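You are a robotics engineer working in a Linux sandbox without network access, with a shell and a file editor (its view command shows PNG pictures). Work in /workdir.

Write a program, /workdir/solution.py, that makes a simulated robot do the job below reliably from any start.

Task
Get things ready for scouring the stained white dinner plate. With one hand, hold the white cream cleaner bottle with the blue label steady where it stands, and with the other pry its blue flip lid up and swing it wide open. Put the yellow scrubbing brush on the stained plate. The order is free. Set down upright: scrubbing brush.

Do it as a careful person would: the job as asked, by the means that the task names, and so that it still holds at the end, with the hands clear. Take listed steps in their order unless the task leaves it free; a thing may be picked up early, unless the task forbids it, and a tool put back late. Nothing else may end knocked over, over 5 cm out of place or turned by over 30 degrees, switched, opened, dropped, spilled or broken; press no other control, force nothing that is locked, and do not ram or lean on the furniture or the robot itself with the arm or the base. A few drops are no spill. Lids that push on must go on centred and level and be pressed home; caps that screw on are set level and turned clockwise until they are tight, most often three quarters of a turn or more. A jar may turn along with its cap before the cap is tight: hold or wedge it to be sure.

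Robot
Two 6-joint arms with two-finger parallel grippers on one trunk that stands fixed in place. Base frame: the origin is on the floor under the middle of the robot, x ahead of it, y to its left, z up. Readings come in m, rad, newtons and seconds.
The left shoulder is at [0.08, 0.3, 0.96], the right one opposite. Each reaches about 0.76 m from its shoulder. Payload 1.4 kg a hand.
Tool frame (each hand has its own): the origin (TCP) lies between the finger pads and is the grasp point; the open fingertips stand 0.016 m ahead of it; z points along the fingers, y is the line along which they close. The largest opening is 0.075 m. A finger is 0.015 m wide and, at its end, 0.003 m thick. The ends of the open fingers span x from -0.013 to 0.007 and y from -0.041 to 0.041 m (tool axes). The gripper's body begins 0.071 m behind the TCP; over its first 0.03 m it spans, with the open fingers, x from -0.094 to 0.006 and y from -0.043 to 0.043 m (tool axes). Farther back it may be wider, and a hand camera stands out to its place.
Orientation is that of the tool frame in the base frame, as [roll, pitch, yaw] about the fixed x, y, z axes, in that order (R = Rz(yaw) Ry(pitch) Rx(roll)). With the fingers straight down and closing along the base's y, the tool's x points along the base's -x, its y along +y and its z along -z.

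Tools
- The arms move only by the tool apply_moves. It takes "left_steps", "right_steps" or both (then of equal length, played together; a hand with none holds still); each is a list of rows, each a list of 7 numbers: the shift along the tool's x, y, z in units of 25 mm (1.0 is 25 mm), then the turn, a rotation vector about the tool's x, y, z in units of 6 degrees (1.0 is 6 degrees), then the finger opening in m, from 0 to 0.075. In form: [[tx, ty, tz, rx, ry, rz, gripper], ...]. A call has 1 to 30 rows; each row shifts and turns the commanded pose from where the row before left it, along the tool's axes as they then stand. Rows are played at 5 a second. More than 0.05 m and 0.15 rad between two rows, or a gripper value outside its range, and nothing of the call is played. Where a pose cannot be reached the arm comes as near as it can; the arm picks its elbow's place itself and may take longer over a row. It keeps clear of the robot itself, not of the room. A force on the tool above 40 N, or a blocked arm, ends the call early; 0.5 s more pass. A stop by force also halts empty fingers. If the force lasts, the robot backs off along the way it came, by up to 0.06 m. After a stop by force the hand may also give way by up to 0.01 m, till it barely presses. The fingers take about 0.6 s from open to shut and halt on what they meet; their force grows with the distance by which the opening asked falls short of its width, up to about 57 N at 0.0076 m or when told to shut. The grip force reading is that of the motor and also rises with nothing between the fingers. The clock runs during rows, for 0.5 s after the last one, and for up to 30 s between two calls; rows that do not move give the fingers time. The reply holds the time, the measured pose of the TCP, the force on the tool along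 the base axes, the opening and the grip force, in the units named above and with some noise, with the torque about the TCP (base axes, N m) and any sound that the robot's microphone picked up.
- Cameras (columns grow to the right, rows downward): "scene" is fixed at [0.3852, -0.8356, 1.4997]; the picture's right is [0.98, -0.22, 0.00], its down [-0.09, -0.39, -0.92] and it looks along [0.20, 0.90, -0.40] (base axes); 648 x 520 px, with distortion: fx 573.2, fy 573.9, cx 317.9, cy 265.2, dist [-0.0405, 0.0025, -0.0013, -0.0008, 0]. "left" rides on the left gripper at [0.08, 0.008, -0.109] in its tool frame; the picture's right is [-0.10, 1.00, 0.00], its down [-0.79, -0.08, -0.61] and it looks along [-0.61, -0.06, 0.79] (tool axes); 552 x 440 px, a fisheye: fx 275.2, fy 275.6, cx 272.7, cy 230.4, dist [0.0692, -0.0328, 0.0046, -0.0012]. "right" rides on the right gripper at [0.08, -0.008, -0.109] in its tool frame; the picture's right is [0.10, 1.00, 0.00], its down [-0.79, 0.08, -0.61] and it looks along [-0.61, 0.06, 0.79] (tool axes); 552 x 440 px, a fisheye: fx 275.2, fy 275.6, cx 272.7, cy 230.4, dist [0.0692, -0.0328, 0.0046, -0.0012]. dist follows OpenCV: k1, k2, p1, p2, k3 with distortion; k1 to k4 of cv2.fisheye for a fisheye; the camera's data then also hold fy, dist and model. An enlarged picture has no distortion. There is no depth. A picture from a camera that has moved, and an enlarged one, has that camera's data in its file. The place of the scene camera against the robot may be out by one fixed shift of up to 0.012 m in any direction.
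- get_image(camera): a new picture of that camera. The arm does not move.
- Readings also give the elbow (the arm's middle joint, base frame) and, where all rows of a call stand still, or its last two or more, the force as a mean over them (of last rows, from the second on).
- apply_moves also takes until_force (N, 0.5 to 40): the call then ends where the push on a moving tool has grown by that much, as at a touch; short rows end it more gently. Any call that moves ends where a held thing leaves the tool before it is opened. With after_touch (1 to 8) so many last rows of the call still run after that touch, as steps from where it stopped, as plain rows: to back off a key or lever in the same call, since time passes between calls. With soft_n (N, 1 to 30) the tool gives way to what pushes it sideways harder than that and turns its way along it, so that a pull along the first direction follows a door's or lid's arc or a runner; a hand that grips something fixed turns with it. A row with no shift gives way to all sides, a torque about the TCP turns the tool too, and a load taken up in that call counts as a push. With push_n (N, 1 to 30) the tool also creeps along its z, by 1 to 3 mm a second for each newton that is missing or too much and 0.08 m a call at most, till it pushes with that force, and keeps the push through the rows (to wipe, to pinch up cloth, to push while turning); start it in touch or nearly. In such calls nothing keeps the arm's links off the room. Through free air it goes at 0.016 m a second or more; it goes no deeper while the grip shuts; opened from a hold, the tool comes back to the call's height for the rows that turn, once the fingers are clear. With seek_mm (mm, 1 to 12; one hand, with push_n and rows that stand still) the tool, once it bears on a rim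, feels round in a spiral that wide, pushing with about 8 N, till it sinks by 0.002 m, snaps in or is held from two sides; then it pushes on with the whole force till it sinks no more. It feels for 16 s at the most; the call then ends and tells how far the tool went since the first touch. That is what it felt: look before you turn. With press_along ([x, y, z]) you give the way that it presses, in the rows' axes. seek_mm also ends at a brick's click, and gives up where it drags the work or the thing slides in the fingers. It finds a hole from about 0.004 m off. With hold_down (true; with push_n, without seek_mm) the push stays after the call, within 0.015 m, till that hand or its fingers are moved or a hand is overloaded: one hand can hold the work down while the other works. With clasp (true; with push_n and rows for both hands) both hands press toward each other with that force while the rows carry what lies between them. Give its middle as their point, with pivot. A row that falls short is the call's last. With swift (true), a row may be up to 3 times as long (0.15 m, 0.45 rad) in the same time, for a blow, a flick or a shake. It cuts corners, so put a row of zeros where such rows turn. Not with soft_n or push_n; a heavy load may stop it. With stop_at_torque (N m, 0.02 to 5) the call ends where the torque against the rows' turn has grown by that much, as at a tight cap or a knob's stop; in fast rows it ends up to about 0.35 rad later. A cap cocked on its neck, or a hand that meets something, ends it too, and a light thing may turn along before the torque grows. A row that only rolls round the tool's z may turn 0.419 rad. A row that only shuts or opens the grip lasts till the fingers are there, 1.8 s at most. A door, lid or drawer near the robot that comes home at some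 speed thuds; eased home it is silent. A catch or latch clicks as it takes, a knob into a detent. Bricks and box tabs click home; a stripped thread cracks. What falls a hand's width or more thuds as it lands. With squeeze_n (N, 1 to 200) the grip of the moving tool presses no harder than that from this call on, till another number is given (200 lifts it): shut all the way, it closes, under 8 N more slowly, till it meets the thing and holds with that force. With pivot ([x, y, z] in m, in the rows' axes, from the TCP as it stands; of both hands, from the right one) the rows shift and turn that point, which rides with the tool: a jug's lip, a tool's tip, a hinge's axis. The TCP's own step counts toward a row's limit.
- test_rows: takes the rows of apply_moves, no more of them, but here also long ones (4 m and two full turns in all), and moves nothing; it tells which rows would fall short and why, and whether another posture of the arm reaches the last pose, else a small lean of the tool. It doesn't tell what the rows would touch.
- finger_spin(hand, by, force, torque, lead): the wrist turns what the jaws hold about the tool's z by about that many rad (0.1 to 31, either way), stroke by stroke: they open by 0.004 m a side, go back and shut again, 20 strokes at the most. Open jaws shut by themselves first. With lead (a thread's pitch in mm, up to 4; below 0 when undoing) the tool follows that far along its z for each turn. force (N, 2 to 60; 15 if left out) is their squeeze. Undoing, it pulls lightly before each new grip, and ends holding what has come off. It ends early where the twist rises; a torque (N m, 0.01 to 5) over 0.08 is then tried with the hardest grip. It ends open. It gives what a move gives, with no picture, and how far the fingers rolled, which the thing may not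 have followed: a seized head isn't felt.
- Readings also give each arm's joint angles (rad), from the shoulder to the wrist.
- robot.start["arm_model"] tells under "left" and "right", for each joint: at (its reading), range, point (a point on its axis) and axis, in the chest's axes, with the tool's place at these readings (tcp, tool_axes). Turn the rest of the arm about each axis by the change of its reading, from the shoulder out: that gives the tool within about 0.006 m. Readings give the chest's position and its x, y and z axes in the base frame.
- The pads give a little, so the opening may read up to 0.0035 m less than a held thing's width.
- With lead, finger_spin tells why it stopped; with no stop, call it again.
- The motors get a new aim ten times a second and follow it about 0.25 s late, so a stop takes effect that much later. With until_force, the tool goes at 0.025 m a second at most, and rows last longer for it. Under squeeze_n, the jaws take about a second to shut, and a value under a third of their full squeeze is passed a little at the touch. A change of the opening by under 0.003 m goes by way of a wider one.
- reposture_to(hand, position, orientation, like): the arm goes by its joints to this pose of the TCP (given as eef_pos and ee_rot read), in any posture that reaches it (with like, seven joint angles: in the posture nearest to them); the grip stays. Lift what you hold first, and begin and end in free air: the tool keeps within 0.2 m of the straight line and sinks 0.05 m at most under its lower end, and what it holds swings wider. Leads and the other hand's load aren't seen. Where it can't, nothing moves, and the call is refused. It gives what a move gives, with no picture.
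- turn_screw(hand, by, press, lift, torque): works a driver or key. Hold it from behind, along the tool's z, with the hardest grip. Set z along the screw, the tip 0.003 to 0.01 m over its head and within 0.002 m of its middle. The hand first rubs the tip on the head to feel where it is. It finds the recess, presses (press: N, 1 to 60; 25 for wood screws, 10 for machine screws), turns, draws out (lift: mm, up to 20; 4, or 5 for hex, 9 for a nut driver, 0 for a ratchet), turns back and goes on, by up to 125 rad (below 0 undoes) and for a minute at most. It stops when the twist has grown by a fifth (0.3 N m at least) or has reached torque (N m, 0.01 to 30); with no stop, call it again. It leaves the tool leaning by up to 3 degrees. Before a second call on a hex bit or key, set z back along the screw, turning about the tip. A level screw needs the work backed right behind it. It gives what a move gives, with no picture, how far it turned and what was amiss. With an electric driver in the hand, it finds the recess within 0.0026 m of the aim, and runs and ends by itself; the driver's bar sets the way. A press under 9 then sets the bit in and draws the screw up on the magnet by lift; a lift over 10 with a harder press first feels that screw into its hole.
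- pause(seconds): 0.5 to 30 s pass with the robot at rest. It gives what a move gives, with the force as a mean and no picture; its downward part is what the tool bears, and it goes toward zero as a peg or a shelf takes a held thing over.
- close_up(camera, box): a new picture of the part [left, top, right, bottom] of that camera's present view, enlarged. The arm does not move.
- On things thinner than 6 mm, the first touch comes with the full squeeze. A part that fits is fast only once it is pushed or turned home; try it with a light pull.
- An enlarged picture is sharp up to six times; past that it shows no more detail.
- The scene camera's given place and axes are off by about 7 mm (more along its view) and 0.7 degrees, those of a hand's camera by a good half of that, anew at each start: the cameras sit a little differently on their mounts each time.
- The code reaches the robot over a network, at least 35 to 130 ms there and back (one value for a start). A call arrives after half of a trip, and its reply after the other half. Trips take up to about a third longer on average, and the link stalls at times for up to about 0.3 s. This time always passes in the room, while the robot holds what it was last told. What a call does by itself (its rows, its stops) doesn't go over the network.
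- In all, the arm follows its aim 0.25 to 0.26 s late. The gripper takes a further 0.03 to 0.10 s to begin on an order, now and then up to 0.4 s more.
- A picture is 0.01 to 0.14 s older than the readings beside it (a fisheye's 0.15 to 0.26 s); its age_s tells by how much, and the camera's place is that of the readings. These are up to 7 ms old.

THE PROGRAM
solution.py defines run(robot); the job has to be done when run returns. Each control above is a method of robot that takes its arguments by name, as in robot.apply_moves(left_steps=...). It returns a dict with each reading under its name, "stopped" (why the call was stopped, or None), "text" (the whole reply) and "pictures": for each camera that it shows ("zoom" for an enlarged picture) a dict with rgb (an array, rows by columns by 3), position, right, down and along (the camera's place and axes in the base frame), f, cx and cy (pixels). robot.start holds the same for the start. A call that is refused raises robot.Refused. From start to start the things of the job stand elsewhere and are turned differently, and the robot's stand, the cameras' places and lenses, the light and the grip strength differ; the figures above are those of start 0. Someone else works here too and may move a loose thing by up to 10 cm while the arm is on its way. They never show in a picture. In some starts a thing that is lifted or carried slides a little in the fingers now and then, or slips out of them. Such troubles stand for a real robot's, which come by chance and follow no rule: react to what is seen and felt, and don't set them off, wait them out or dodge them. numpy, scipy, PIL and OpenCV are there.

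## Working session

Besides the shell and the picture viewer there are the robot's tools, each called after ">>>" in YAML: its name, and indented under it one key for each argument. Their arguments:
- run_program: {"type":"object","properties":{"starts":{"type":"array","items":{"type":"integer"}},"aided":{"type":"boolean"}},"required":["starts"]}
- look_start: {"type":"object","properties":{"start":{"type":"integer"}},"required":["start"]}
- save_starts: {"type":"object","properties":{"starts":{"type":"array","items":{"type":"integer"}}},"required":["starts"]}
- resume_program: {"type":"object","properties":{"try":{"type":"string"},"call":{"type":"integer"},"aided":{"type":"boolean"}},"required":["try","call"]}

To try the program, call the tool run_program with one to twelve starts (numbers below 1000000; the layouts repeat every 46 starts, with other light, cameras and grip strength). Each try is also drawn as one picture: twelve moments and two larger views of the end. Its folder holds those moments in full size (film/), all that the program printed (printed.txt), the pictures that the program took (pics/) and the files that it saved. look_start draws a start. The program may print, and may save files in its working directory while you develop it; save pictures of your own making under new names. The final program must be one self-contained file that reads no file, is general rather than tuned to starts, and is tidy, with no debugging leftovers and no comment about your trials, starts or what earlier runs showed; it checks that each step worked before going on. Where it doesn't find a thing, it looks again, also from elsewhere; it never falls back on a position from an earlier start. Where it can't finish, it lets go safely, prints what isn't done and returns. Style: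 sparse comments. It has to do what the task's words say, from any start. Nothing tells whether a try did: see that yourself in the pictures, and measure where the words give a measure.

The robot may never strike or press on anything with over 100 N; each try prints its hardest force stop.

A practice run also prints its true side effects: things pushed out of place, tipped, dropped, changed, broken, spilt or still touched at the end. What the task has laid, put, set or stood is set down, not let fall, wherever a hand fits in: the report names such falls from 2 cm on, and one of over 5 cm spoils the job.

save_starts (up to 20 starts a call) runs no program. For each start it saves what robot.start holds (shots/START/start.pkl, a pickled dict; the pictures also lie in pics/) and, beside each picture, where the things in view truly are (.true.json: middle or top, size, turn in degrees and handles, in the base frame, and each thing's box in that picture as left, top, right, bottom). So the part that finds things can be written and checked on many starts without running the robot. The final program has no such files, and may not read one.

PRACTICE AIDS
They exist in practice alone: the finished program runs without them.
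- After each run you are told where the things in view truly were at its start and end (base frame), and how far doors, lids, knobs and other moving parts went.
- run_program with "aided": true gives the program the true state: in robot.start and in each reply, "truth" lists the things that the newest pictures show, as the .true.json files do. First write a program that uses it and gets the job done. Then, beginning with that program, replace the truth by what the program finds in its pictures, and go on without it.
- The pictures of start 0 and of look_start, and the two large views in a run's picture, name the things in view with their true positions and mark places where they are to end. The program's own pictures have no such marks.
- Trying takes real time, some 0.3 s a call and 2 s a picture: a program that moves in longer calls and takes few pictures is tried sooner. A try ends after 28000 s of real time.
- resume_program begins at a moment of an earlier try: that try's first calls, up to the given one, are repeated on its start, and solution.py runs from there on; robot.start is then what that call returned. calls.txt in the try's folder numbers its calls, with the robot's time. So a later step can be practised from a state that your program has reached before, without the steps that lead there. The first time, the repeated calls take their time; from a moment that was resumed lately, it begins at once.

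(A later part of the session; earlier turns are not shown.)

```bash
cd /workdir && sed -n 1,420p solution.py
```

```text
"""Sets the scrubbing brush on the stained plate, then holds the cream cleaner and opens its flip lid."""
import copy
from collections import namedtuple
from itertools import product

import cv2
import numpy as np
from numpy.linalg import inv, norm
from scipy.ndimage import gaussian_filter1d, map_coordinates
from scipy.spatial.distance import cdist
from scipy.spatial.transform import Rotation

X, Y, Z = np.eye(3)
COUNTER = 0.90


def unit(v):
    return v / (norm(v, axis=-1, keepdims=True) + 1e-12)


def wrap(degrees):
    return (degrees + 180) % 360 - 180


def azimuth(v):
    return np.degrees(np.arctan2(v[1], v[0]))


def shift(offset):
    T = np.tile(np.eye(4), np.shape(offset)[:-1] + (1, 1))
    T[..., :3, 3] = offset
    return T


def spin(axis, degrees):
    T = np.tile(np.eye(4), np.shape(degrees) + (1, 1))
    turns = np.multiply.outer(np.radians(np.ravel(degrees)), axis)
    T[..., :3, :3] = Rotation.from_rotvec(turns).as_matrix().reshape(np.shape(degrees) + (3, 3))
    return T


def along(axis, lengths):
    return shift(np.multiply.outer(lengths, axis))


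def apply(T, points):
    return np.atleast_2d(points) @ np.swapaxes(T[..., :3, :3], -1, -2) + T[..., None, :3, 3]


def carried(T, balls):
    centres = apply(T, balls[:, :3])
    return np.concatenate([centres, np.broadcast_to(balls[:, 3:], centres.shape[:-1] + (1,))], -1)


def frame(x):
    """Pose of a thing from its parameters: position, lean about the base's x and y, yaw (degrees)."""
    return shift(x[:3]) @ spin(x[3] * X + x[4] * Y, 1) @ spin(Z, x[5])


# ---------------------------------------------------------------- pictures

class View:
    def __init__(self, picture, offset=0.0):
        self.rgb = cv2.GaussianBlur(picture["rgb"].astype(np.float32), (0, 0), 0.8)
        self.size = np.array(self.rgb.shape[1::-1])
        self.pos = np.array(picture["position"], float) + offset
        u, _, v = np.linalg.svd(np.array([picture["right"], picture["down"], picture["along"]], float))
        self.axes = u @ v
        self.f = np.array([picture["f"], picture.get("fy", picture["f"])])
        self.c = np.array([picture["cx"], picture["cy"]])
        self.fisheye = picture.get("model") == "fisheye"
        self.k = list(picture.get("dist", []))[:4 if self.fisheye else 2]
        self.clear = np.ones(self.rgb.shape[:2], np.float32)

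    def hide(self, balls, target):
        """Leaves out the pixels covered by those of the balls that are nearer than the target."""
        centres = balls[:, :3] - self.pos
        tangent = norm(centres, axis=1) ** 2 - balls[:, 3] ** 2
        near = (tangent > 0) & (norm(centres[:, :2], axis=1) < norm((target - self.pos)[:2]))
        rays = self.ray(np.stack(np.meshgrid(*(np.arange(1.5, n, 4) for n in self.size)), -1))
        free = (rays @ centres[near].T < np.sqrt(tangent[near])).all(-1)
        self.clear = cv2.resize(free.astype(np.float32), tuple(self.size))
        return self

    def moved(self, T):
        view = copy.copy(self)
        view.pos, view.axes = apply(T, self.pos)[0], self.axes @ T[:3, :3].T
        return view

    def gain(self, t):
        return np.polyval(self.k[::-1] + [1], np.minimum(t * t, 2.5))

    def project(self, points):
        d = (points - self.pos) @ self.axes.T
        r = np.hypot(d[..., 0], d[..., 1]) + 1e-12
        t = np.arctan2(r, d[..., 2]) if self.fisheye else r / np.maximum(d[..., 2], 0.01)
        return d[..., :2] * (t * self.gain(t) / r)[..., None] * self.f + self.c

    def ray(self, uv):
        m = (uv - self.c) / self.f
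        t = r = norm(m, axis=-1, keepdims=True) + 1e-12
        for _ in range(8):
            t = r / self.gain(t)
        t = t if self.fisheye else np.arctan(t)
        return np.concatenate([m / r * np.sin(t), np.cos(t)], -1) @ self.axes

    def scale(self, point):
        """Pixels per metre at a point."""
        side = unit(np.cross(point - self.pos, self.axes[1]))
        return norm(self.project(point + 1e-3 * side) - self.project(point)) * 1e3

    def inside(self, uv, margin=0):
        return np.all((uv >= margin) & (uv <= self.size - 1 - margin), -1)

    def box(self, points, margin):
        """Left, top, right and bottom of the pixels within a margin (m) of the points."""
        uv, r = self.project(np.atleast_2d(points)), max(margin * self.scale(np.atleast_2d(points).mean(0)), 12)
        corners = np.clip(uv.min(0) - r, 0, self.size - 24), np.clip(uv.max(0) + r, 24, self.size)
        return np.hstack(corners).astype(int).tolist()


def sample(image, uv):
    if image.ndim == 3:
        return np.stack([sample(image[..., k], uv) for k in range(image.shape[2])], -1)
    return map_coordinates(image, [uv[..., 1], uv[..., 0]], order=1, mode="nearest")


def shrink(image, size):
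    return cv2.resize(image, tuple(size), interpolation=cv2.INTER_AREA)


def ramp(x, low, high):
    return np.clip((x - low) / (high - low), 0, 1)


def blue(rgb):
    r, b = np.maximum(rgb[..., 0], 0.75 * rgb[..., 1]), rgb[..., 2]
    grey = (abs(b - r) < 0.15 * r) & (r > 50)
    if grey.any():
        b = b * np.median(r[grey] / b[grey])
    return ramp((b - r) / (b + r + 30), 0.05, 0.17)


def yellow(rgb):
    r, g, b = rgb[..., 0], rgb[..., 1], rgb[..., 2]
    warm = np.minimum(r, g)
    return ramp((warm - b) / (warm + b + 40), 0.10, 0.24) * ramp(r / (g + 1), 0.92, 1.0) * ramp(warm, 35, 60)


def china(rgb):
    """White, or the yellow of a brush that stands on it."""
    low, high = rgb.min(-1), rgb.max(-1)
    white = ramp(low / np.percentile(low[::4, ::4], 98), 0.35, 0.6) * ramp(low / (high + 1), 0.55, 0.7)
    return np.maximum(white, 0.6 * yellow(rgb))


class Silhouette:
    """A thing's coloured convex parts in a picture, less the blinds that hide them."""

    def __init__(self, view, thing, x):
        parts, blinds = thing.visible(apply(inv(frame(x)), view.pos)[0])
        self.view, self.vertices = view, np.vstack(parts + blinds)
        self.blind = np.arange(len(parts + blinds)) >= len(parts)
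        self.points = thing.placed(x, self.vertices)
        self.uv = np.clip(view.project(self.points), -9000, 9000).astype(np.float32)
        ends = np.cumsum([0] + [len(part) for part in parts + blinds])
        self.hulls = [a + cv2.convexHull(self.uv[a:b], returnPoints=False)[:, 0] for a, b in zip(ends, ends[1:])]

    def mask(self, size):
        mask = np.zeros(2 * size[::-1], np.uint8)
        for hull, blind in zip(self.hulls, self.blind):
            corners = (self.uv[hull] + 0.5) * 2 * size / self.view.size - 0.5
            cv2.fillConvexPoly(mask, np.round(corners * 16).astype(np.int32), 0 if blind else 255, shift=4)
        return shrink(mask, size).astype(np.float32) / 255

    def outline(self, gap):
        """Samples along the edge, a gap (m) apart: two vertices, the share of the second and the outward normal."""
        i, j = np.hstack(self.hulls), np.hstack([np.roll(hull, -1) for hull in self.hulls])
        owner = np.repeat(np.arange(len(self.hulls)), [len(hull) for hull in self.hulls])
        edge = self.uv[j] - self.uv[i]
        length = norm(self.points[j] - self.points[i], axis=1) + 1e-9
        run = np.cumsum(length)
        at = np.arange(gap / 2, run[-1], gap)
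        e = np.searchsorted(run, at)
        share, normal = np.c_[1 - (run[e] - at) / length[e]], unit(edge[e, ::-1] * [1, -1])
        probe = self.view.project(self.points[i[e]] * (1 - share) + self.points[j[e]] * share) + 0.3 * normal
        q = probe[:, None] - self.uv[i]
        firsts = np.searchsorted(owner, np.arange(len(self.hulls)))
        within = np.minimum.reduceat(edge[:, 0] * q[..., 1] - edge[:, 1] * q[..., 0], firsts, 1) > 0
        blind = self.blind[owner[e]]
        keep = (within.any(1) == blind) & ~within[:, self.blind].any(1)
        keep &= self.view.inside(probe, 4) & (sample(self.view.clear, probe) > 0.5)
        return i[e][keep], j[e][keep], share[keep], np.where(blind[:, None], -normal, normal)[keep]


def search(view, tone, thing, guesses, radius):
    """Slides the silhouette of each guess over the picture; gives (overlap, parameters), the best first."""
    found, maps = [], {}
    for x in guesses:
        middle = apply(frame(x), thing.middle)[0]
        px = view.scale(middle)
        step = max(1, int(px * thing.grain))
        size, r = view.size // step, int(radius * px / step) + 1
        if step not in maps:
            maps[step] = [shrink(tone * view.clear, size), shrink(1 - view.clear, size)]
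        mask = Silhouette(view, thing, x).mask(size)
        if mask.sum() < 20:
            continue
        u, v, w, h = cv2.boundingRect((mask > 0).astype(np.uint8))
        rim = int(0.02 * px / step) + 1
        mask = np.pad(mask[v:v + h, u:u + w], rim)
        around = cv2.dilate(mask, np.ones((2 * rim + 1, 2 * rim + 1))) - mask
        shown, hidden = (np.pad(m, r + rim)[v:v + h + 2 * (r + rim), u:u + w + 2 * (r + rim)] for m in maps[step])
        inner, outer, lost = (cv2.matchTemplate(image, template, cv2.TM_CCORR)
                              for image, template in ((shown, mask), (shown, around), (hidden, mask)))
        _, overlap, _, at = cv2.minMaxLoc(inner / (mask.sum() + outer - 0.8 * lost))
        ray = view.ray(view.project(middle) + (np.array(at) - r) * view.size / size)
        moved = view.pos + ray * norm(middle - view.pos) - middle
        found.append((overlap, np.r_[x[:3] + moved, x[3:]]))
    return sorted(found, key=lambda item: -item[0])


def fit(view, tone, thing, prior, spread, reaches, start=None):
    """Pulls the silhouette onto the picture's edges; gives the share of it that matches and the parameters."""
    x, spread, match = np.array(prior if start is None else start, float), np.array(spread, float), 0.0
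    px = view.scale(apply(frame(x), thing.middle)[0])
    for reach in np.maximum(np.array(reaches) * px, 2.5):
        shape = Silhouette(view, thing, x)
        i, j, share, normal = shape.outline(thing.grain)
        if len(i) < 12:
            return 0.0, x

        def pixels(y):
            points = thing.placed(y, shape.vertices)
            return view.project(points[i] * (1 - share) + points[j] * share)

        uv = pixels(x)
        t, dt = np.linspace(-2 * reach, 2 * reach, 41, retstep=True)
        line = uv[:, None] + t[:, None] * normal[:, None]
        if reach > max(0.0025 * px, 2.5):
            edge = np.maximum(-gaussian_filter1d(sample(tone, line), 1.2, axis=1, order=1), 0)
        else:
            slope = gaussian_filter1d(np.sqrt(sample(view.rgb, line) + 4), 1.2, axis=1, order=1)
            slope = norm(slope, axis=2) / dt
            sides = sample(tone, uv[:, None] + np.c_[[-2, -1, 1, 2]] * (0.001 * px + 1.5) * normal[:, None])
            edge = slope / (slope + 0.5) * ramp(sides[:, :2].max(1) - sides[:, 2:].min(1), 0, 0.4)[:, None]
        k = np.argmax((edge * np.exp(-0.3 * (t / reach) ** 2))[:, 1:-1], 1) + 1
        a, b, c = (edge[np.arange(len(k)), k + d] for d in (-1, 0, 1))
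        offset = t[k] + dt * np.clip(0.5 * (a - c) / (a - 2 * b + c - 1e-9), -1, 1)
        weight = ramp(b / (np.percentile(b, 75) + 1e-6), 0.15, 0.6)
        jac = np.stack([((pixels(x + 0.01 * d) - uv) * normal).sum(1) * 100 for d in np.diag(spread)], 1)
        noise, move = max(0.8, reach / 4), np.zeros(len(x))
        for n in range(8):
            miss = (offset - jac @ move) / noise / (1 + 3 / (1 + n))
            weighted = jac.T * weight / (1 + miss ** 2) ** 2 / noise ** 2 * min(1, 60 / len(i))
            move = np.linalg.solve(weighted @ jac + np.eye(len(x)), weighted @ offset + (prior - x) / spread)
        x = x + move * spread
        match = np.mean((weight > 0) & (abs(offset - jac @ move) < 1 + 0.0004 * px))
    return match, x


# ---------------------------------------------------------------- the things, as convex parts

def ring(radius, z, n=40):
    a = np.linspace(0, 2 * np.pi, n, endpoint=False)
    return np.column_stack([np.column_stack([np.cos(a), np.sin(a)]) * radius, np.full(n, z)])


class Thing:
    farthest, foot = 1.0, 0.0
    least, likely, sure = 0.3, 0.45, 0.62  # qualities of a fit: to follow it, to accept it, to look no further

    def visible(self, eye):
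        return self.parts, []

    def stances(self, x):
        """The ways it may rest there, each with the doubt that it must overcome."""
        return [(x, 0)]

    def whole(self, view, x):
        """Whether the view shows the part that tells it from other things of its colour."""
        return True

    def pose(self, x):
        return frame(x)

    def placed(self, x, vertices):
        return apply(self.pose(x), vertices)

    def corners(self, x):
        return self.placed(x, np.vstack(self.parts))

    def solid(self, x):
        return carried(self.pose(x), self.balls)


class Plate(Thing):
    name, colour, middle, grain, yaws = "plate", staticmethod(china), 0.02 * Z, 0.005, [0]
    parts = [np.vstack([ring(0.135, 0.024), ring(0.135, 0.021), ring(0.08, 0.0)])]
    balls = np.array([[*p, 0.014] for p in np.vstack([ring(0.122, 0.012, 36), ring(0.095, 0.006, 24)])])


class Brush(Thing):
    """The origin lies under its middle and x runs toward its point. A seventh parameter is its roll."""
    name, colour, middle, grain = "brush", staticmethod(yellow), 0.04 * Z, 0.003
    yaws, farthest, least, sure = range(0, 360, 15), 0.9, 0.5, 0.75
    fallen, propped = 105.5, 80  # its roll with the handle on the counter and on the plate's rim
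    bar, block = np.array([-0.0096, 0, 0.0743]), np.array([-0.005, 0.012, 0.018])
    balls = np.array([[x, 0, z, r] for x in np.linspace(-0.055, 0.05, 5) for z, r in ((0.025, 0.032), (0.066, 0.019))])

    def __init__(self):
        plan = np.array([[-81.6, 17], [-76.6, 23.2], [37.6, 31.6], [53.6, 28.6], [78.6, 8.3], [81.6, 4]])
        plan = np.vstack([plan, plan * [1, -1]])
        inner = plan - 2.4 * unit(plan * [0.2, 1])
        layers = ((inner, 23.3), (plan, 25.7), (plan, 33.3), (inner, 35.7))
        block = np.vstack([np.column_stack([edge, np.full(len(edge), z)]) for edge, z in layers])
        path = np.array([[-65.7, 35.7], [-66.7, 59.9], [-61.5, 70], [-51.7, 74.3],
                         [32.5, 74.3], [42.3, 70], [49.9, 59.9], [54.3, 35.7]])
        way = unit(np.diff(path, axis=0))
        way = unit(np.vstack([way[:1], way[1:] + way[:-1], way[-1:]]))
        c, s = ring(1, 0, 12).T[:2]
        cuts = [np.column_stack([p[0] - 9.7 * d[1] * c, 14.4 * s, p[1] + 9.7 * d[0] * c]) for p, d in zip(path, way)]
        self.parts = [part / 1000 for part in [block] + [np.vstack(pair) for pair in zip(cuts, cuts[1:])]]

    def stances(self, x):
        rolls = (0, 0), (self.fallen, 0.05), (-self.fallen, 0.05), (self.propped, 0.08), (-self.propped, 0.08)
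        return [(np.r_[x[:6], roll], doubt) for roll, doubt in rolls]

    def upright(self, x):
        return abs(x[6]) < 30

    def pose(self, x):
        side = x[6] / self.fallen
        return frame(x) @ shift([0, 0.04 * side, 0.037 * abs(side)]) @ spin(Y, -4.6 * abs(side)) @ spin(X, x[6])


class Cap(Thing):
    """The origin is the middle of the seam and the lid's tab faces -y. A seventh parameter is the lid's angle."""
    name, colour, middle, grain = "lid", staticmethod(blue), 0.01 * Z, 0.001
    hinge = np.array([0, 0.020, 0.002])
    lid = np.vstack([ring(0.01955, 0), ring(0.01955, 0.0085), ring(0.019, 0.0099), ring(0.0176, 0.0105)])
    tab = np.array(list(product((-0.006, 0.006), (-0.018, -0.0235), (0.003, 0.005))))
    parts = [lid, tab, np.vstack([ring(0.01955, 0), ring(0.01955, -0.0137)])]
    neck = np.vstack([ring(0.0168, -0.0137), ring(0.0175, -0.03)])
    shoulder = np.vstack([ring(0.017, -0.018), ring([0.0325, 0.0225], -0.042), ring([0.039, 0.0245], -0.056)])

    def swing(self, degrees):
        return shift(self.hinge) @ spin(X, -degrees) @ shift(-self.hinge)

    def visible(self, eye):
        return self.parts[:3], [self.neck, self.shoulder] if eye[2] < -0.0137 else []

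    def placed(self, x, vertices):
        n = len(self.lid) + len(self.tab)
        return super().placed(x, np.vstack([apply(self.swing(x[6]), vertices[:n]), vertices[n:]]))


class Bottle(Cap):
    """The cap with the blue of the front and back labels."""
    name, middle, grain, yaws, farthest = "bottle", -0.08 * Z, 0.002, range(0, 360, 15), 0.85
    foot = 0.205
    balls = np.array([[x, 0, z, 0.025] for x in (-0.017, 0.017) for z in np.linspace(-0.185, -0.06, 6)]
                     + [[0, 0, -0.035, 0.027], [0, 0, -0.003, 0.023]])

    def __init__(self):
        self.parts, self.normals = list(Cap.parts), []
        for side, half, top, bottom in ((-1, 0.0378, -0.071, -0.186), (1, 0.0345, -0.089, -0.180)):
            xs = half * np.array([-1, -0.91, -0.75, -0.45, 0, 0.45, 0.75, 0.91, 1])
            edge = np.column_stack([xs, side * 0.0234 * (1 - abs(xs / 0.04) ** 2.6) ** (1 / 2.6), 0 * xs])
            for k, (a, b) in enumerate(zip(edge, edge[1:])):
                solid = side < 0 or k in (0, 7)
                for band in [(top, bottom)] if solid else [(top, top - 0.01), (bottom + 0.003, bottom)]:
                    self.parts.append(np.array([p + z * Z for p in (a, b) for z in band]))
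                    self.normals.append(side * unit(np.cross(Z, b - a)))

    def visible(self, eye):
        cap, blinds = super().visible(eye)
        labels = [part for part, normal in zip(self.parts[3:], self.normals) if unit(eye - part[0]) @ normal > 0.03]
        return cap + labels, blinds[:1]

    def whole(self, view, x):
        return sample(blue(view.rgb), view.project(apply(frame(x), ring(0.012, -0.006)))).mean() > 0.3


PLATE, BRUSH, BOTTLE, CAP = Plate(), Brush(), Bottle(), Cap()
LID_ANGLES = range(0, 151, 10)


def standing(thing, xy, yaw=0.0):
    return np.array([*xy[:2], COUNTER + thing.foot, 0, 0, yaw] + [0] * (thing is not PLATE))


def turned(x, yaws):
    return [np.r_[x[:5], yaw, x[6:]] for yaw in yaws]


def candidates(view, thing):
    """Places on the counter where the thing may stand, the likeliest first."""
    tone, guesses, places = thing.colour(view.rgb), [], []
    for xy in product(np.arange(0.35, 0.96, 0.1), np.arange(-0.75, 0.56, 0.1)):
        x = standing(thing, xy)
        middle = x[:3] + thing.middle
        left, top, right, bottom = view.box(middle, 0.05)
        ahead = unit(middle - view.pos) @ view.axes[2] > 0.5
        if ahead and view.inside(view.project(middle)) and tone[top:bottom, left:right].max() > 0.7:
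            guesses += turned(x, thing.yaws[::3])
    for overlap, x in search(view, tone, thing, guesses, 0.06):
        ray = x[:3] + thing.middle - view.pos
        x[:3] += ray * (standing(thing, x)[2] - x[2]) / min(ray[2], -0.05)
        fresh = all(norm(x[:2] - other[:2]) > 0.1 for other in places)
        if overlap > 0.15 and fresh and norm(x[:2]) < thing.farthest:
            places.append(x)
    return places[:3]


def locate(view, thing, guesses, radius, spread):
    """Best fit near the guesses: its quality, from 0 to 1, and its parameters."""
    tone, best = thing.colour(view.rgb), (0.0, guesses[0])
    for _, x in search(view, tone, thing, guesses, radius)[:5]:
        prior = np.r_[guesses[0][:5], x[5:]]
```

>>> run_program:
  starts: [300,305,311,317,322,329,334,340,346,351,357,363]

```text
start 300: the program ran to its end; ended at 357 s after 233 calls; force stops 0; side effects: none; picture: runs/057_start300/film.png
truly, at the start (base frame, m): cream cleaner middle [0.516, 0.172, 1.003], turned 76.0 degrees; cream cleaner flip lid middle [0.516, 0.172, 1.11], turned to -0.0 degrees (shut 0.0, open 150.0); scrubbing brush middle [0.579, -0.039, 0.942], turned 41.0 degrees; dinner plate middle [0.82, -0.16, 0.912], turned -90.0 degrees; dishwasher start button middle [0.445, -0.26, 0.771], slid to -0.0 (shut 0.0, open 0.002); dishwasher power button middle [0.445, 0.08, 0.771], slid to -0.0 (shut 0.0, open 0.002); dishwasher program dial middle [0.436, 0.02, 0.777], turned to 0.0 degrees (shut 0.0, open 240.0)
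truly, at the end (base frame, m): cream cleaner middle [0.515, 0.173, 1.003], turned 76.0 degrees; cream cleaner flip lid middle [0.477, 0.183, 1.114], turned to 150.0 degrees (shut 0.0, open 150.0); scrubbing brush middle [0.795, -0.163, 0.955], turned -5.0 degrees; dinner plate middle [0.82, -0.16, 0.912], turned -90.0 degrees; dishwasher start button middle [0.445, -0.26, 0.771], slid to -0.0 (shut 0.0, open 0.002)
truly, parts that move: cream cleaner flip lid turns from 0 (shut) to 150 (open) degrees: -0 at the start, -0 to 150 on the way, 150 at the end; dishwasher start button slides from 0 (shut) to 2 (open) mm: -0 at the start, -0 to -0 on the way, -0 at the end; dishwasher power button slides from 0 (shut) to 2 (open) mm: -0 at the start, -0 to -0 on the way, -0 at the end; dishwasher program dial turns from 0 (shut) to 240 (open) degrees: 0 at the start, 0 to 0 on the way, 0 at the end; pull nozzle slides from 0 (shut) to 4 (open) mm: -0 at the start, -0 to -0 on the way, -0 at the end
the right hand was stopped: stopped in row 2 (right hand): the held thing left the tool; the commanded pose is now the measured one

start 305: the program ran to its end; ended at 317 s after 218 calls; force stops 0; side effects: none; picture: runs/057_start305/film.png
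truly, at the start (base frame, m): cream cleaner middle [0.519, 0.079, 1.003], turned -21.0 degrees; cream cleaner flip lid middle [0.519, 0.079, 1.11], turned to -0.0 degrees (shut 0.0, open 150.0); scrubbing brush middle [0.384, -0.188, 0.942], turned 170.0 degrees; dinner plate middle [0.659, -0.288, 0.912], turned -98.0 degrees; dishwasher power button middle [0.345, 0.18, 0.771], slid to -0.0 (shut 0.0, open 0.002); dishwasher program dial middle [0.336, 0.12, 0.777], turned to 0.0 degrees (shut 0.0, open 240.0); middle cupboard drawer middle [0.556, -0.486, 0.771], slid to 0.0 (shut 0.0, open 0.473); dishwasher start button middle [0.345, -0.16, 0.771], slid to -0.0 (shut 0.0, open 0.002); teaspoon middle [0.6, -0.65, 0.907], turned -90.0 degrees
truly, at the end (base frame, m): cream cleaner middle [0.523, 0.079, 1.003], turned -20.0 degrees; cream cleaner flip lid middle [0.536, 0.115, 1.114], turned to 147.8 degrees (shut 0.0, open 150.0); scrubbing brush middle [0.661, -0.292, 0.948], turned -180.0 degrees; dinner plate middle [0.661, -0.288, 0.912], turned -98.0 degrees; dishwasher power button middle [0.345, 0.18, 0.771], slid to -0.0 (shut 0.0, open 0.002); dishwasher program dial middle [0.336, 0.12, 0.777], turned to 0.0 degrees (shut 0.0, open 240.0); dishwasher start button middle [0.345, -0.16, 0.771], slid to -0.0 (shut 0.0, open 0.002)
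truly, parts that move: cream cleaner flip lid turns from 0 (shut) to 150 (open) degrees: -0 at the start, -0 to 147.8 on the way, 147.8 at the end; dishwasher power button slides from 0 (shut) to 2 (open) mm: -0 at the start, -0 to -0 on the way, -0 at the end; dishwasher program dial turns from 0 (shut) to 240 (open) degrees: 0 at the start, 0 to 0 on the way, 0 at the end; middle cupboard drawer slides from 0 (shut) to 473 (open) mm: 0 at the start, 0 to 0 on the way, 0 at the end; dishwasher start button slides from 0 (shut) to 2 (open) mm: -0 at the start, -0 to -0 on the way, -0 at the end

start 311: the program ran to its end; ended at 472 s after 325 calls; force stops 0; side effects: none; picture: runs/057_start311/film.png
truly, at the start (base frame, m): cream cleaner middle [0.616, -0.005, 1.003], turned -10.0 degrees; cream cleaner flip lid middle [0.616, -0.005, 1.11], turned to -0.0 degrees (shut 0.0, open 150.0); scrubbing brush middle [0.49, -0.231, 0.942], turned -72.0 degrees; dinner plate middle [0.77, -0.293, 0.912], turned -90.0 degrees; dishwasher power button middle [0.395, 0.18, 0.771], slid to -0.0 (shut 0.0, open 0.002); dishwasher start button middle [0.395, -0.16, 0.771], slid to -0.0 (shut 0.0, open 0.002); dishwasher program dial middle [0.386, 0.12, 0.777], turned to 0.0 degrees (shut 0.0, open 240.0); middle cupboard drawer middle [0.606, -0.486, 0.771], slid to 0.0 (shut 0.0, open 0.473)
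truly, at the end (base frame, m): cream cleaner middle [0.616, -0.003, 1.003], turned -8.0 degrees; cream cleaner flip lid middle [0.622, 0.036, 1.114], turned to 150.0 degrees (shut 0.0, open 150.0); scrubbing brush middle [0.768, -0.294, 0.948], turned 4.0 degrees; dinner plate middle [0.769, -0.293, 0.912], turned -90.0 degrees; dishwasher start button middle [0.395, -0.16, 0.771], slid to -0.0 (shut 0.0, open 0.002); dishwasher program dial middle [0.386, 0.12, 0.777], turned to 0.0 degrees (shut 0.0, open 240.0)
truly, parts that move: cream cleaner flip lid turns from 0 (shut) to 150 (open) degrees: -0 at the start, -0 to 150 on the way, 150 at the end; dishwasher power button slides from 0 (shut) to 2 (open) mm: -0 at the start, -0 to -0 on the way, -0 at the end; dishwasher start button slides from 0 (shut) to 2 (open) mm: -0 at the start, -0 to -0 on the way, -0 at the end; dishwasher program dial turns from 0 (shut) to 240 (open) degrees: 0 at the start, 0 to 0 on the way, 0 at the end; middle cupboard drawer slides from 0 (shut) to 473 (open) mm: 0 at the start, 0 to 0 on the way, 0 at the end
the left hand was stopped: stopped in row 1 (left hand): the held thing left the tool; the commanded pose is now the measured one
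the right hand was stopped: stopped in row 1 (right hand): the held thing left the tool; the commanded pose is now the measured one

start 317: the program ran to its end; ended at 376 s after 248 calls; force stops 0; side effects: none; picture: runs/057_start317/film.png
truly, at the start (base frame, m): cream cleaner middle [0.603, 0.122, 1.003], turned 45.0 degrees; cream cleaner flip lid middle [0.603, 0.122, 1.11], turned to -0.0 degrees (shut 0.0, open 150.0); scrubbing brush middle [0.612, -0.19, 0.942], turned 96.0 degrees; dinner plate middle [0.81, -0.154, 0.912], turned 90.0 degrees; dishwasher start button middle [0.445, -0.26, 0.771], slid to -0.0 (shut 0.0, open 0.002); dishwasher power button middle [0.445, 0.08, 0.771], slid to -0.0 (shut 0.0, open 0.002); dishwasher program dial middle [0.436, 0.02, 0.777], turned to 0.0 degrees (shut 0.0, open 240.0)
truly, at the end (base frame, m): cream cleaner middle [0.603, 0.122, 1.003], turned 45.0 degrees; cream cleaner flip lid middle [0.575, 0.15, 1.114], turned to 150.0 degrees (shut 0.0, open 150.0); scrubbing brush middle [0.807, -0.152, 0.948], turned 26.0 degrees; dinner plate middle [0.81, -0.154, 0.912], turned 90.0 degrees; dishwasher start button middle [0.445, -0.26, 0.771], slid to -0.0 (shut 0.0, open 0.002)
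truly, parts that move: cream cleaner flip lid turns from 0 (shut) to 150 (open) degrees: -0 at the start, -0 to 150 on the way, 150 at the end; dishwasher start button slides from 0 (shut) to 2 (open) mm: -0 at the start, -0 to -0 on the way, -0 at the end; dishwasher power button slides from 0 (shut) to 2 (open) mm: -0 at the start, -0 to -0 on the way, -0 at the end; dishwasher program dial turns from 0 (shut) to 240 (open) degrees: 0 at the start, 0 to 0 on the way, 0 at the end; pull nozzle slides from 0 (shut) to 4 (open) mm: -0 at the start, -0 to -0 on the way, -0 at the end

start 322: the program ran to its end; ended at 250 s after 167 calls; force stops 0; side effects: none; picture: runs/057_start322/film.png
truly, at the start (base frame, m): cream cleaner middle [0.458, 0.198, 1.003], turned -83.0 degrees; cream cleaner flip lid middle [0.458, 0.198, 1.11], turned to -0.0 degrees (shut 0.0, open 150.0); scrubbing brush middle [0.485, -0.124, 0.942], turned 72.0 degrees; dinner plate middle [0.725, -0.1, 0.912], turned 107.0 degrees; dishwasher power button middle [0.395, 0.28, 0.771], slid to -0.0 (shut 0.0, open 0.002); dishwasher program dial middle [0.386, 0.22, 0.777], turned to 0.0 degrees (shut 0.0, open 240.0); dishwasher start button middle [0.395, -0.06, 0.771], slid to -0.0 (shut 0.0, open 0.002); middle cupboard drawer middle [0.606, -0.386, 0.771], slid to 0.0 (shut 0.0, open 0.473); teaspoon middle [0.65, -0.55, 0.907], turned -90.0 degrees
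truly, at the end (base frame, m): cream cleaner middle [0.457, 0.196, 1.003], turned -83.0 degrees; cream cleaner flip lid middle [0.496, 0.201, 1.115], turned to 145.6 degrees (shut 0.0, open 150.0); scrubbing brush middle [0.728, -0.104, 0.948], turned 16.0 degrees; dinner plate middle [0.725, -0.1, 0.912], turned 108.0 degrees; dishwasher program dial middle [0.386, 0.22, 0.777], turned to 0.0 degrees (shut 0.0, open 240.0)
truly, parts that move: cream cleaner flip lid turns from 0 (shut) to 150 (open) degrees: -0 at the start, -0 to 145.6 on the way, 145.6 at the end; dishwasher power button slides from 0 (shut) to 2 (open) mm: -0 at the start, -0 to -0 on the way, -0 at the end; dishwasher program dial turns from 0 (shut) to 240 (open) degrees: 0 at the start, 0 to 0 on the way, 0 at the end; dishwasher start button slides from 0 (shut) to 2 (open) mm: -0 at the start, -0 to -0 on the way, -0 at the end; middle cupboard drawer slides from 0 (shut) to 473 (open) mm: 0 at the start, 0 to 0 on the way, 0 at the end

start 329: the program ran to its end; ended at 682 s after 443 calls; force stops 0; side effects: none; picture: runs/057_start329/film.png
truly, at the start (base frame, m): cream cleaner middle [0.62, 0.137, 1.003], turned -43.0 degrees; cream cleaner flip lid middle [0.62, 0.137, 1.11], turned to -0.0 degrees (shut 0.0, open 150.0); scrubbing brush middle [0.565, -0.057, 0.942], turned -62.0 degrees; dinner plate middle [0.805, -0.113, 0.912], turned -2.0 degrees; dishwasher power button middle [0.445, 0.23, 0.771], slid to -0.0 (shut 0.0, open 0.002); dishwasher program dial middle [0.436, 0.17, 0.777], turned to 0.0 degrees (shut 0.0, open 240.0); dishwasher start button middle [0.445, -0.11, 0.771], slid to -0.0 (shut 0.0, open 0.002); middle cupboard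 drawer middle [0.656, -0.436, 0.771], slid to 0.0 (shut 0.0, open 0.473)
truly, at the end (base frame, m): cream cleaner middle [0.621, 0.138, 1.003], turned -45.0 degrees; cream cleaner flip lid middle [0.649, 0.166, 1.115], turned to 146.2 degrees (shut 0.0, open 150.0); scrubbing brush middle [0.782, -0.118, 0.955], turned 14.0 degrees; dinner plate middle [0.805, -0.113, 0.912], turned -2.0 degrees; dishwasher program dial middle [0.436, 0.17, 0.777], turned to 0.0 degrees (shut 0.0, open 240.0)
truly, parts that move: cream cleaner flip lid turns from 0 (shut) to 150 (open) degrees: -0 at the start, -0 to 146.2 on the way, 146.2 at the end; dishwasher power button slides from 0 (shut) to 2 (open) mm: -0 at the start, -0 to -0 on the way, -0 at the end; dishwasher program dial turns from 0 (shut) to 240 (open) degrees: 0 at the start, 0 to 0 on the way, 0 at the end; dishwasher start button slides from 0 (shut) to 2 (open) mm: -0 at the start, -0 to -0 on the way, -0 at the end; middle cupboard drawer slides from 0 (shut) to 473 (open) mm: 0 at the start, 0 to 0 on the way, 0 at the end
the left hand does not see the lid

start 334: the program ran to its end; ended at 332 s after 217 calls; force stops 0; side effects: none; picture: runs/057_start334/film.png
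truly, at the start (base frame, m): cream cleaner middle [0.609, 0.203, 1.003], turned 84.0 degrees; cream cleaner flip lid middle [0.609, 0.203, 1.11], turned to -0.0 degrees (shut 0.0, open 150.0); scrubbing brush middle [0.512, -0.13, 0.942], turned -144.0 degrees; dinner plate middle [0.82, -0.201, 0.912], turned -90.0 degrees; dishwasher start button middle [0.445, -0.26, 0.771], slid to -0.0 (shut 0.0, open 0.002); dishwasher power button middle [0.445, 0.08, 0.771], slid to -0.0 (shut 0.0, open 0.002); dishwasher program dial middle [0.436, 0.02, 0.777], turned to 0.0 degrees (shut 0.0, open 240.0)
truly, at the end (base frame, m): cream cleaner middle [0.611, 0.205, 1.003], turned 74.0 degrees; cream cleaner flip lid middle [0.573, 0.216, 1.114], turned to 150.0 degrees (shut 0.0, open 150.0); scrubbing brush middle [0.785, -0.208, 0.956], turned -154.0 degrees; dinner plate middle [0.82, -0.201, 0.912], turned -90.0 degrees; dishwasher start button middle [0.445, -0.26, 0.771], slid to -0.0 (shut 0.0, open 0.002)
truly, parts that move: cream cleaner flip lid turns from 0 (shut) to 150 (open) degrees: -0 at the start, -0 to 150 on the way, 150 at the end; dishwasher start button slides from 0 (shut) to 2 (open) mm: -0 at the start, -0 to -0 on the way, -0 at the end; dishwasher power button slides from 0 (shut) to 2 (open) mm: -0 at the start, -0 to -0 on the way, -0 at the end; dishwasher program dial turns from 0 (shut) to 240 (open) degrees: 0 at the start, 0 to 0 on the way, 0 at the end; middle cupboard drawer slides from 0 (shut) to 473 (open) mm: 0 at the start, 0 to 0 on the way, 0 at the end; pull nozzle slides from 0 (shut) to 4 (open) mm: -0 at the start, -0 to -0 on the way, -0 at the end

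start 340: the program ran to its end; ended at 244 s after 182 calls; force stops 0; side effects: none; picture: runs/057_start340/film.png
truly, at the start (base frame, m): cream cleaner middle [0.393, 0.281, 1.003], turned 98.0 degrees; cream cleaner flip lid middle [0.393, 0.281, 1.11], turned to -0.0 degrees (shut 0.0, open 150.0); scrubbing brush middle [0.433, 0.156, 0.942], turned -180.0 degrees; dinner plate middle [0.751, -0.033, 0.912], turned 179.0 degrees; dishwasher start button middle [0.395, -0.06, 0.771], slid to -0.0 (shut 0.0, open 0.002); middle cupboard drawer middle [0.606, -0.386, 0.771], slid to 0.0 (shut 0.0, open 0.473); dishwasher power button middle [0.395, 0.28, 0.771], slid to -0.0 (shut 0.0, open 0.002); dishwasher program dial middle [0.386, 0.22, 0.777], turned to 0.0 degrees (shut 0.0, open 240.0); teaspoon middle [0.65, -0.55, 0.907], turned -90.0 degrees
truly, at the end (base frame, m): cream cleaner middle [0.392, 0.282, 1.003], turned 99.0 degrees; cream cleaner flip lid middle [0.354, 0.276, 1.115], turned to 145.1 degrees (shut 0.0, open 150.0); scrubbing brush middle [0.73, -0.043, 0.955], turned -158.0 degrees; dinner plate middle [0.751, -0.033, 0.912], turned 179.0 degrees; dishwasher program dial middle [0.386, 0.22, 0.777], turned to 0.0 degrees (shut 0.0, open 240.0); dishwasher power button middle [0.395, 0.28, 0.771], slid to -0.0 (shut 0.0, open 0.002)
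truly, parts that move: cream cleaner flip lid turns from 0 (shut) to 150 (open) degrees: -0 at the start, -0 to 145.1 on the way, 145.1 at the end; dishwasher start button slides from 0 (shut) to 2 (open) mm: -0 at the start, -0 to -0 on the way, -0 at the end; middle cupboard drawer slides from 0 (shut) to 473 (open) mm: 0 at the start, 0 to 0 on the way, 0 at the end; dishwasher power button slides from 0 (shut) to 2 (open) mm: -0 at the start, -0 to -0 on the way, -0 at the end; dishwasher program dial turns from 0 (shut) to 240 (open) degrees: 0 at the start, 0 to 0 on the way, 0 at the end
the brush has been moved

start 346: the program ran to its end; ended at 246 s after 168 calls; force stops 0; side effects: none; picture: runs/057_start346/film.png
truly, at the start (base frame, m): cream cleaner middle [0.516, 0.172, 1.003], turned 76.0 degrees; cream cleaner flip lid middle [0.516, 0.172, 1.11], turned to -0.0 degrees (shut 0.0, open 150.0); scrubbing brush middle [0.579, -0.039, 0.942], turned 41.0 degrees; dinner plate middle [0.82, -0.16, 0.912], turned -90.0 degrees; dishwasher start button middle [0.445, -0.26, 0.771], slid to -0.0 (shut 0.0, open 0.002); dishwasher power button middle [0.445, 0.08, 0.771], slid to -0.0 (shut 0.0, open 0.002); dishwasher program dial middle [0.436, 0.02, 0.777], turned to 0.0 degrees (shut 0.0, open 240.0)
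truly, at the end (base frame, m): cream cleaner middle [0.515, 0.174, 1.003], turned 76.0 degrees; cream cleaner flip lid middle [0.477, 0.183, 1.114], turned to 150.0 degrees (shut 0.0, open 150.0); scrubbing brush middle [0.794, -0.168, 0.956], turned 22.0 degrees; dinner plate middle [0.82, -0.16, 0.912], turned -90.0 degrees; dishwasher start button middle [0.445, -0.26, 0.771], slid to -0.0 (shut 0.0, open 0.002)
truly, parts that move: cream cleaner flip lid turns from 0 (shut) to 150 (open) degrees: -0 at the start, -0 to 150 on the way, 150 at the end; dishwasher start button slides from 0 (shut) to 2 (open) mm: -0 at the start, -0 to -0 on the way, -0 at the end; dishwasher power button slides from 0 (shut) to 2 (open) mm: -0 at the start, -0 to -0 on the way, -0 at the end; dishwasher program dial turns from 0 (shut) to 240 (open) degrees: 0 at the start, 0 to 0 on the way, 0 at the end; pull nozzle slides from 0 (shut) to 4 (open) mm: -0 at the start, -0 to -0 on the way, -0 at the end

start 351: the program ran to its end; ended at 366 s after 240 calls; force stops 0; side effects: none; picture: runs/057_start351/film.png
truly, at the start (base frame, m): cream cleaner middle [0.519, 0.079, 1.003], turned -21.0 degrees; cream cleaner flip lid middle [0.519, 0.079, 1.11], turned to -0.0 degrees (shut 0.0, open 150.0); scrubbing brush middle [0.384, -0.188, 0.942], turned 170.0 degrees; dinner plate middle [0.659, -0.288, 0.912], turned -98.0 degrees; dishwasher power button middle [0.345, 0.18, 0.771], slid to -0.0 (shut 0.0, open 0.002); dishwasher program dial middle [0.336, 0.12, 0.777], turned to 0.0 degrees (shut 0.0, open 240.0); middle cupboard drawer middle [0.556, -0.486, 0.771], slid to 0.0 (shut 0.0, open 0.473); dishwasher start button middle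 [0.345, -0.16, 0.771], slid to -0.0 (shut 0.0, open 0.002); teaspoon middle [0.6, -0.65, 0.907], turned -90.0 degrees
truly, at the end (base frame, m): cream cleaner middle [0.523, 0.08, 1.003], turned -20.0 degrees; cream cleaner flip lid middle [0.536, 0.117, 1.115], turned to 145.4 degrees (shut 0.0, open 150.0); scrubbing brush middle [0.659, -0.29, 0.948], turned -180.0 degrees; dinner plate middle [0.659, -0.288, 0.912], turned -98.0 degrees; dishwasher power button middle [0.345, 0.18, 0.771], slid to -0.0 (shut 0.0, open 0.002); dishwasher program dial middle [0.336, 0.12, 0.777], turned to 0.0 degrees (shut 0.0, open 240.0); dishwasher start button middle [0.345, -0.16, 0.771], slid to -0.0 (shut 0.0, open 0.002)
truly, parts that move: cream cleaner flip lid turns from 0 (shut) to 150 (open) degrees: -0 at the start, -0 to 145.4 on the way, 145.4 at the end; dishwasher power button slides from 0 (shut) to 2 (open) mm: -0 at the start, -0 to -0 on the way, -0 at the end; dishwasher program dial turns from 0 (shut) to 240 (open) degrees: 0 at the start, 0 to 0 on the way, 0 at the end; middle cupboard drawer slides from 0 (shut) to 473 (open) mm: 0 at the start, 0 to 0 on the way, 0 at the end; dishwasher start button slides from 0 (shut) to 2 (open) mm: -0 at the start, -0 to -0 on the way, -0 at the end

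start 357: the program ran to its end; ended at 632 s after 410 calls; force stops 0; side effects: none; picture: runs/057_start357/film.png
truly, at the start (base frame, m): cream cleaner middle [0.616, -0.005, 1.003], turned -10.0 degrees; cream cleaner flip lid middle [0.616, -0.005, 1.11], turned to -0.0 degrees (shut 0.0, open 150.0); scrubbing brush middle [0.49, -0.231, 0.942], turned -72.0 degrees; dinner plate middle [0.77, -0.293, 0.912], turned -90.0 degrees; dishwasher power button middle [0.395, 0.18, 0.771], slid to -0.0 (shut 0.0, open 0.002); dishwasher start button middle [0.395, -0.16, 0.771], slid to -0.0 (shut 0.0, open 0.002); dishwasher program dial middle [0.386, 0.12, 0.777], turned to 0.0 degrees (shut 0.0, open 240.0); middle cupboard drawer middle [0.606, -0.486, 0.771], slid to 0.0 (shut 0.0, open 0.473)
truly, at the end (base frame, m): cream cleaner middle [0.619, -0.005, 1.003], turned -13.0 degrees; cream cleaner flip lid middle [0.628, 0.031, 1.117], turned to 138.2 degrees (shut 0.0, open 150.0); scrubbing brush middle [0.764, -0.293, 0.948], turned 1.0 degrees; dinner plate middle [0.769, -0.293, 0.912], turned -90.0 degrees; dishwasher start button middle [0.395, -0.16, 0.771], slid to -0.0 (shut 0.0, open 0.002); dishwasher program dial middle [0.386, 0.12, 0.777], turned to 0.0 degrees (shut 0.0, open 240.0)
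truly, parts that move: cream cleaner flip lid turns from 0 (shut) to 150 (open) degrees: -0 at the start, -0 to 138.2 on the way, 138.2 at the end; dishwasher power button slides from 0 (shut) to 2 (open) mm: -0 at the start, -0 to -0 on the way, -0 at the end; dishwasher start button slides from 0 (shut) to 2 (open) mm: -0 at the start, -0 to -0 on the way, -0 at the end; dishwasher program dial turns from 0 (shut) to 240 (open) degrees: 0 at the start, 0 to 0 on the way, 0 at the end; middle cupboard drawer slides from 0 (shut) to 473 (open) mm: 0 at the start, 0 to 0 on the way, 0 at the end

start 363: the program ran to its end; ended at 367 s after 256 calls; force stops 0; side effects: none; picture: runs/057_start363/film.png
truly, at the start (base frame, m): cream cleaner middle [0.603, 0.122, 1.003], turned 45.0 degrees; cream cleaner flip lid middle [0.603, 0.122, 1.11], turned to -0.0 degrees (shut 0.0, open 150.0); scrubbing brush middle [0.612, -0.19, 0.942], turned 96.0 degrees; dinner plate middle [0.81, -0.154, 0.912], turned 90.0 degrees; dishwasher start button middle [0.445, -0.26, 0.771], slid to -0.0 (shut 0.0, open 0.002); dishwasher power button middle [0.445, 0.08, 0.771], slid to -0.0 (shut 0.0, open 0.002); dishwasher program dial middle [0.436, 0.02, 0.777], turned to 0.0 degrees (shut 0.0, open 240.0)
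truly, at the end (base frame, m): cream cleaner middle [0.604, 0.123, 1.003], turned 45.0 degrees; cream cleaner flip lid middle [0.576, 0.151, 1.114], turned to 150.0 degrees (shut 0.0, open 150.0); scrubbing brush middle [0.807, -0.156, 0.948], turned 27.0 degrees; dinner plate middle [0.81, -0.154, 0.912], turned 90.0 degrees; dishwasher start button middle [0.445, -0.26, 0.771], slid to -0.0 (shut 0.0, open 0.002)
truly, parts that move: cream cleaner flip lid turns from 0 (shut) to 150 (open) degrees: -0 at the start, -0 to 150 on the way, 150 at the end; dishwasher start button slides from 0 (shut) to 2 (open) mm: -0 at the start, -0 to -0 on the way, -0 at the end; dishwasher power button slides from 0 (shut) to 2 (open) mm: -0 at the start, -0 to -0 on the way, -0 at the end; dishwasher program dial turns from 0 (shut) to 240 (open) degrees: 0 at the start, 0 to 0 on the way, 0 at the end; pull nozzle slides from 0 (shut) to 4 (open) mm: -0 at the start, -0 to -0 on the way, -0 at the end
```

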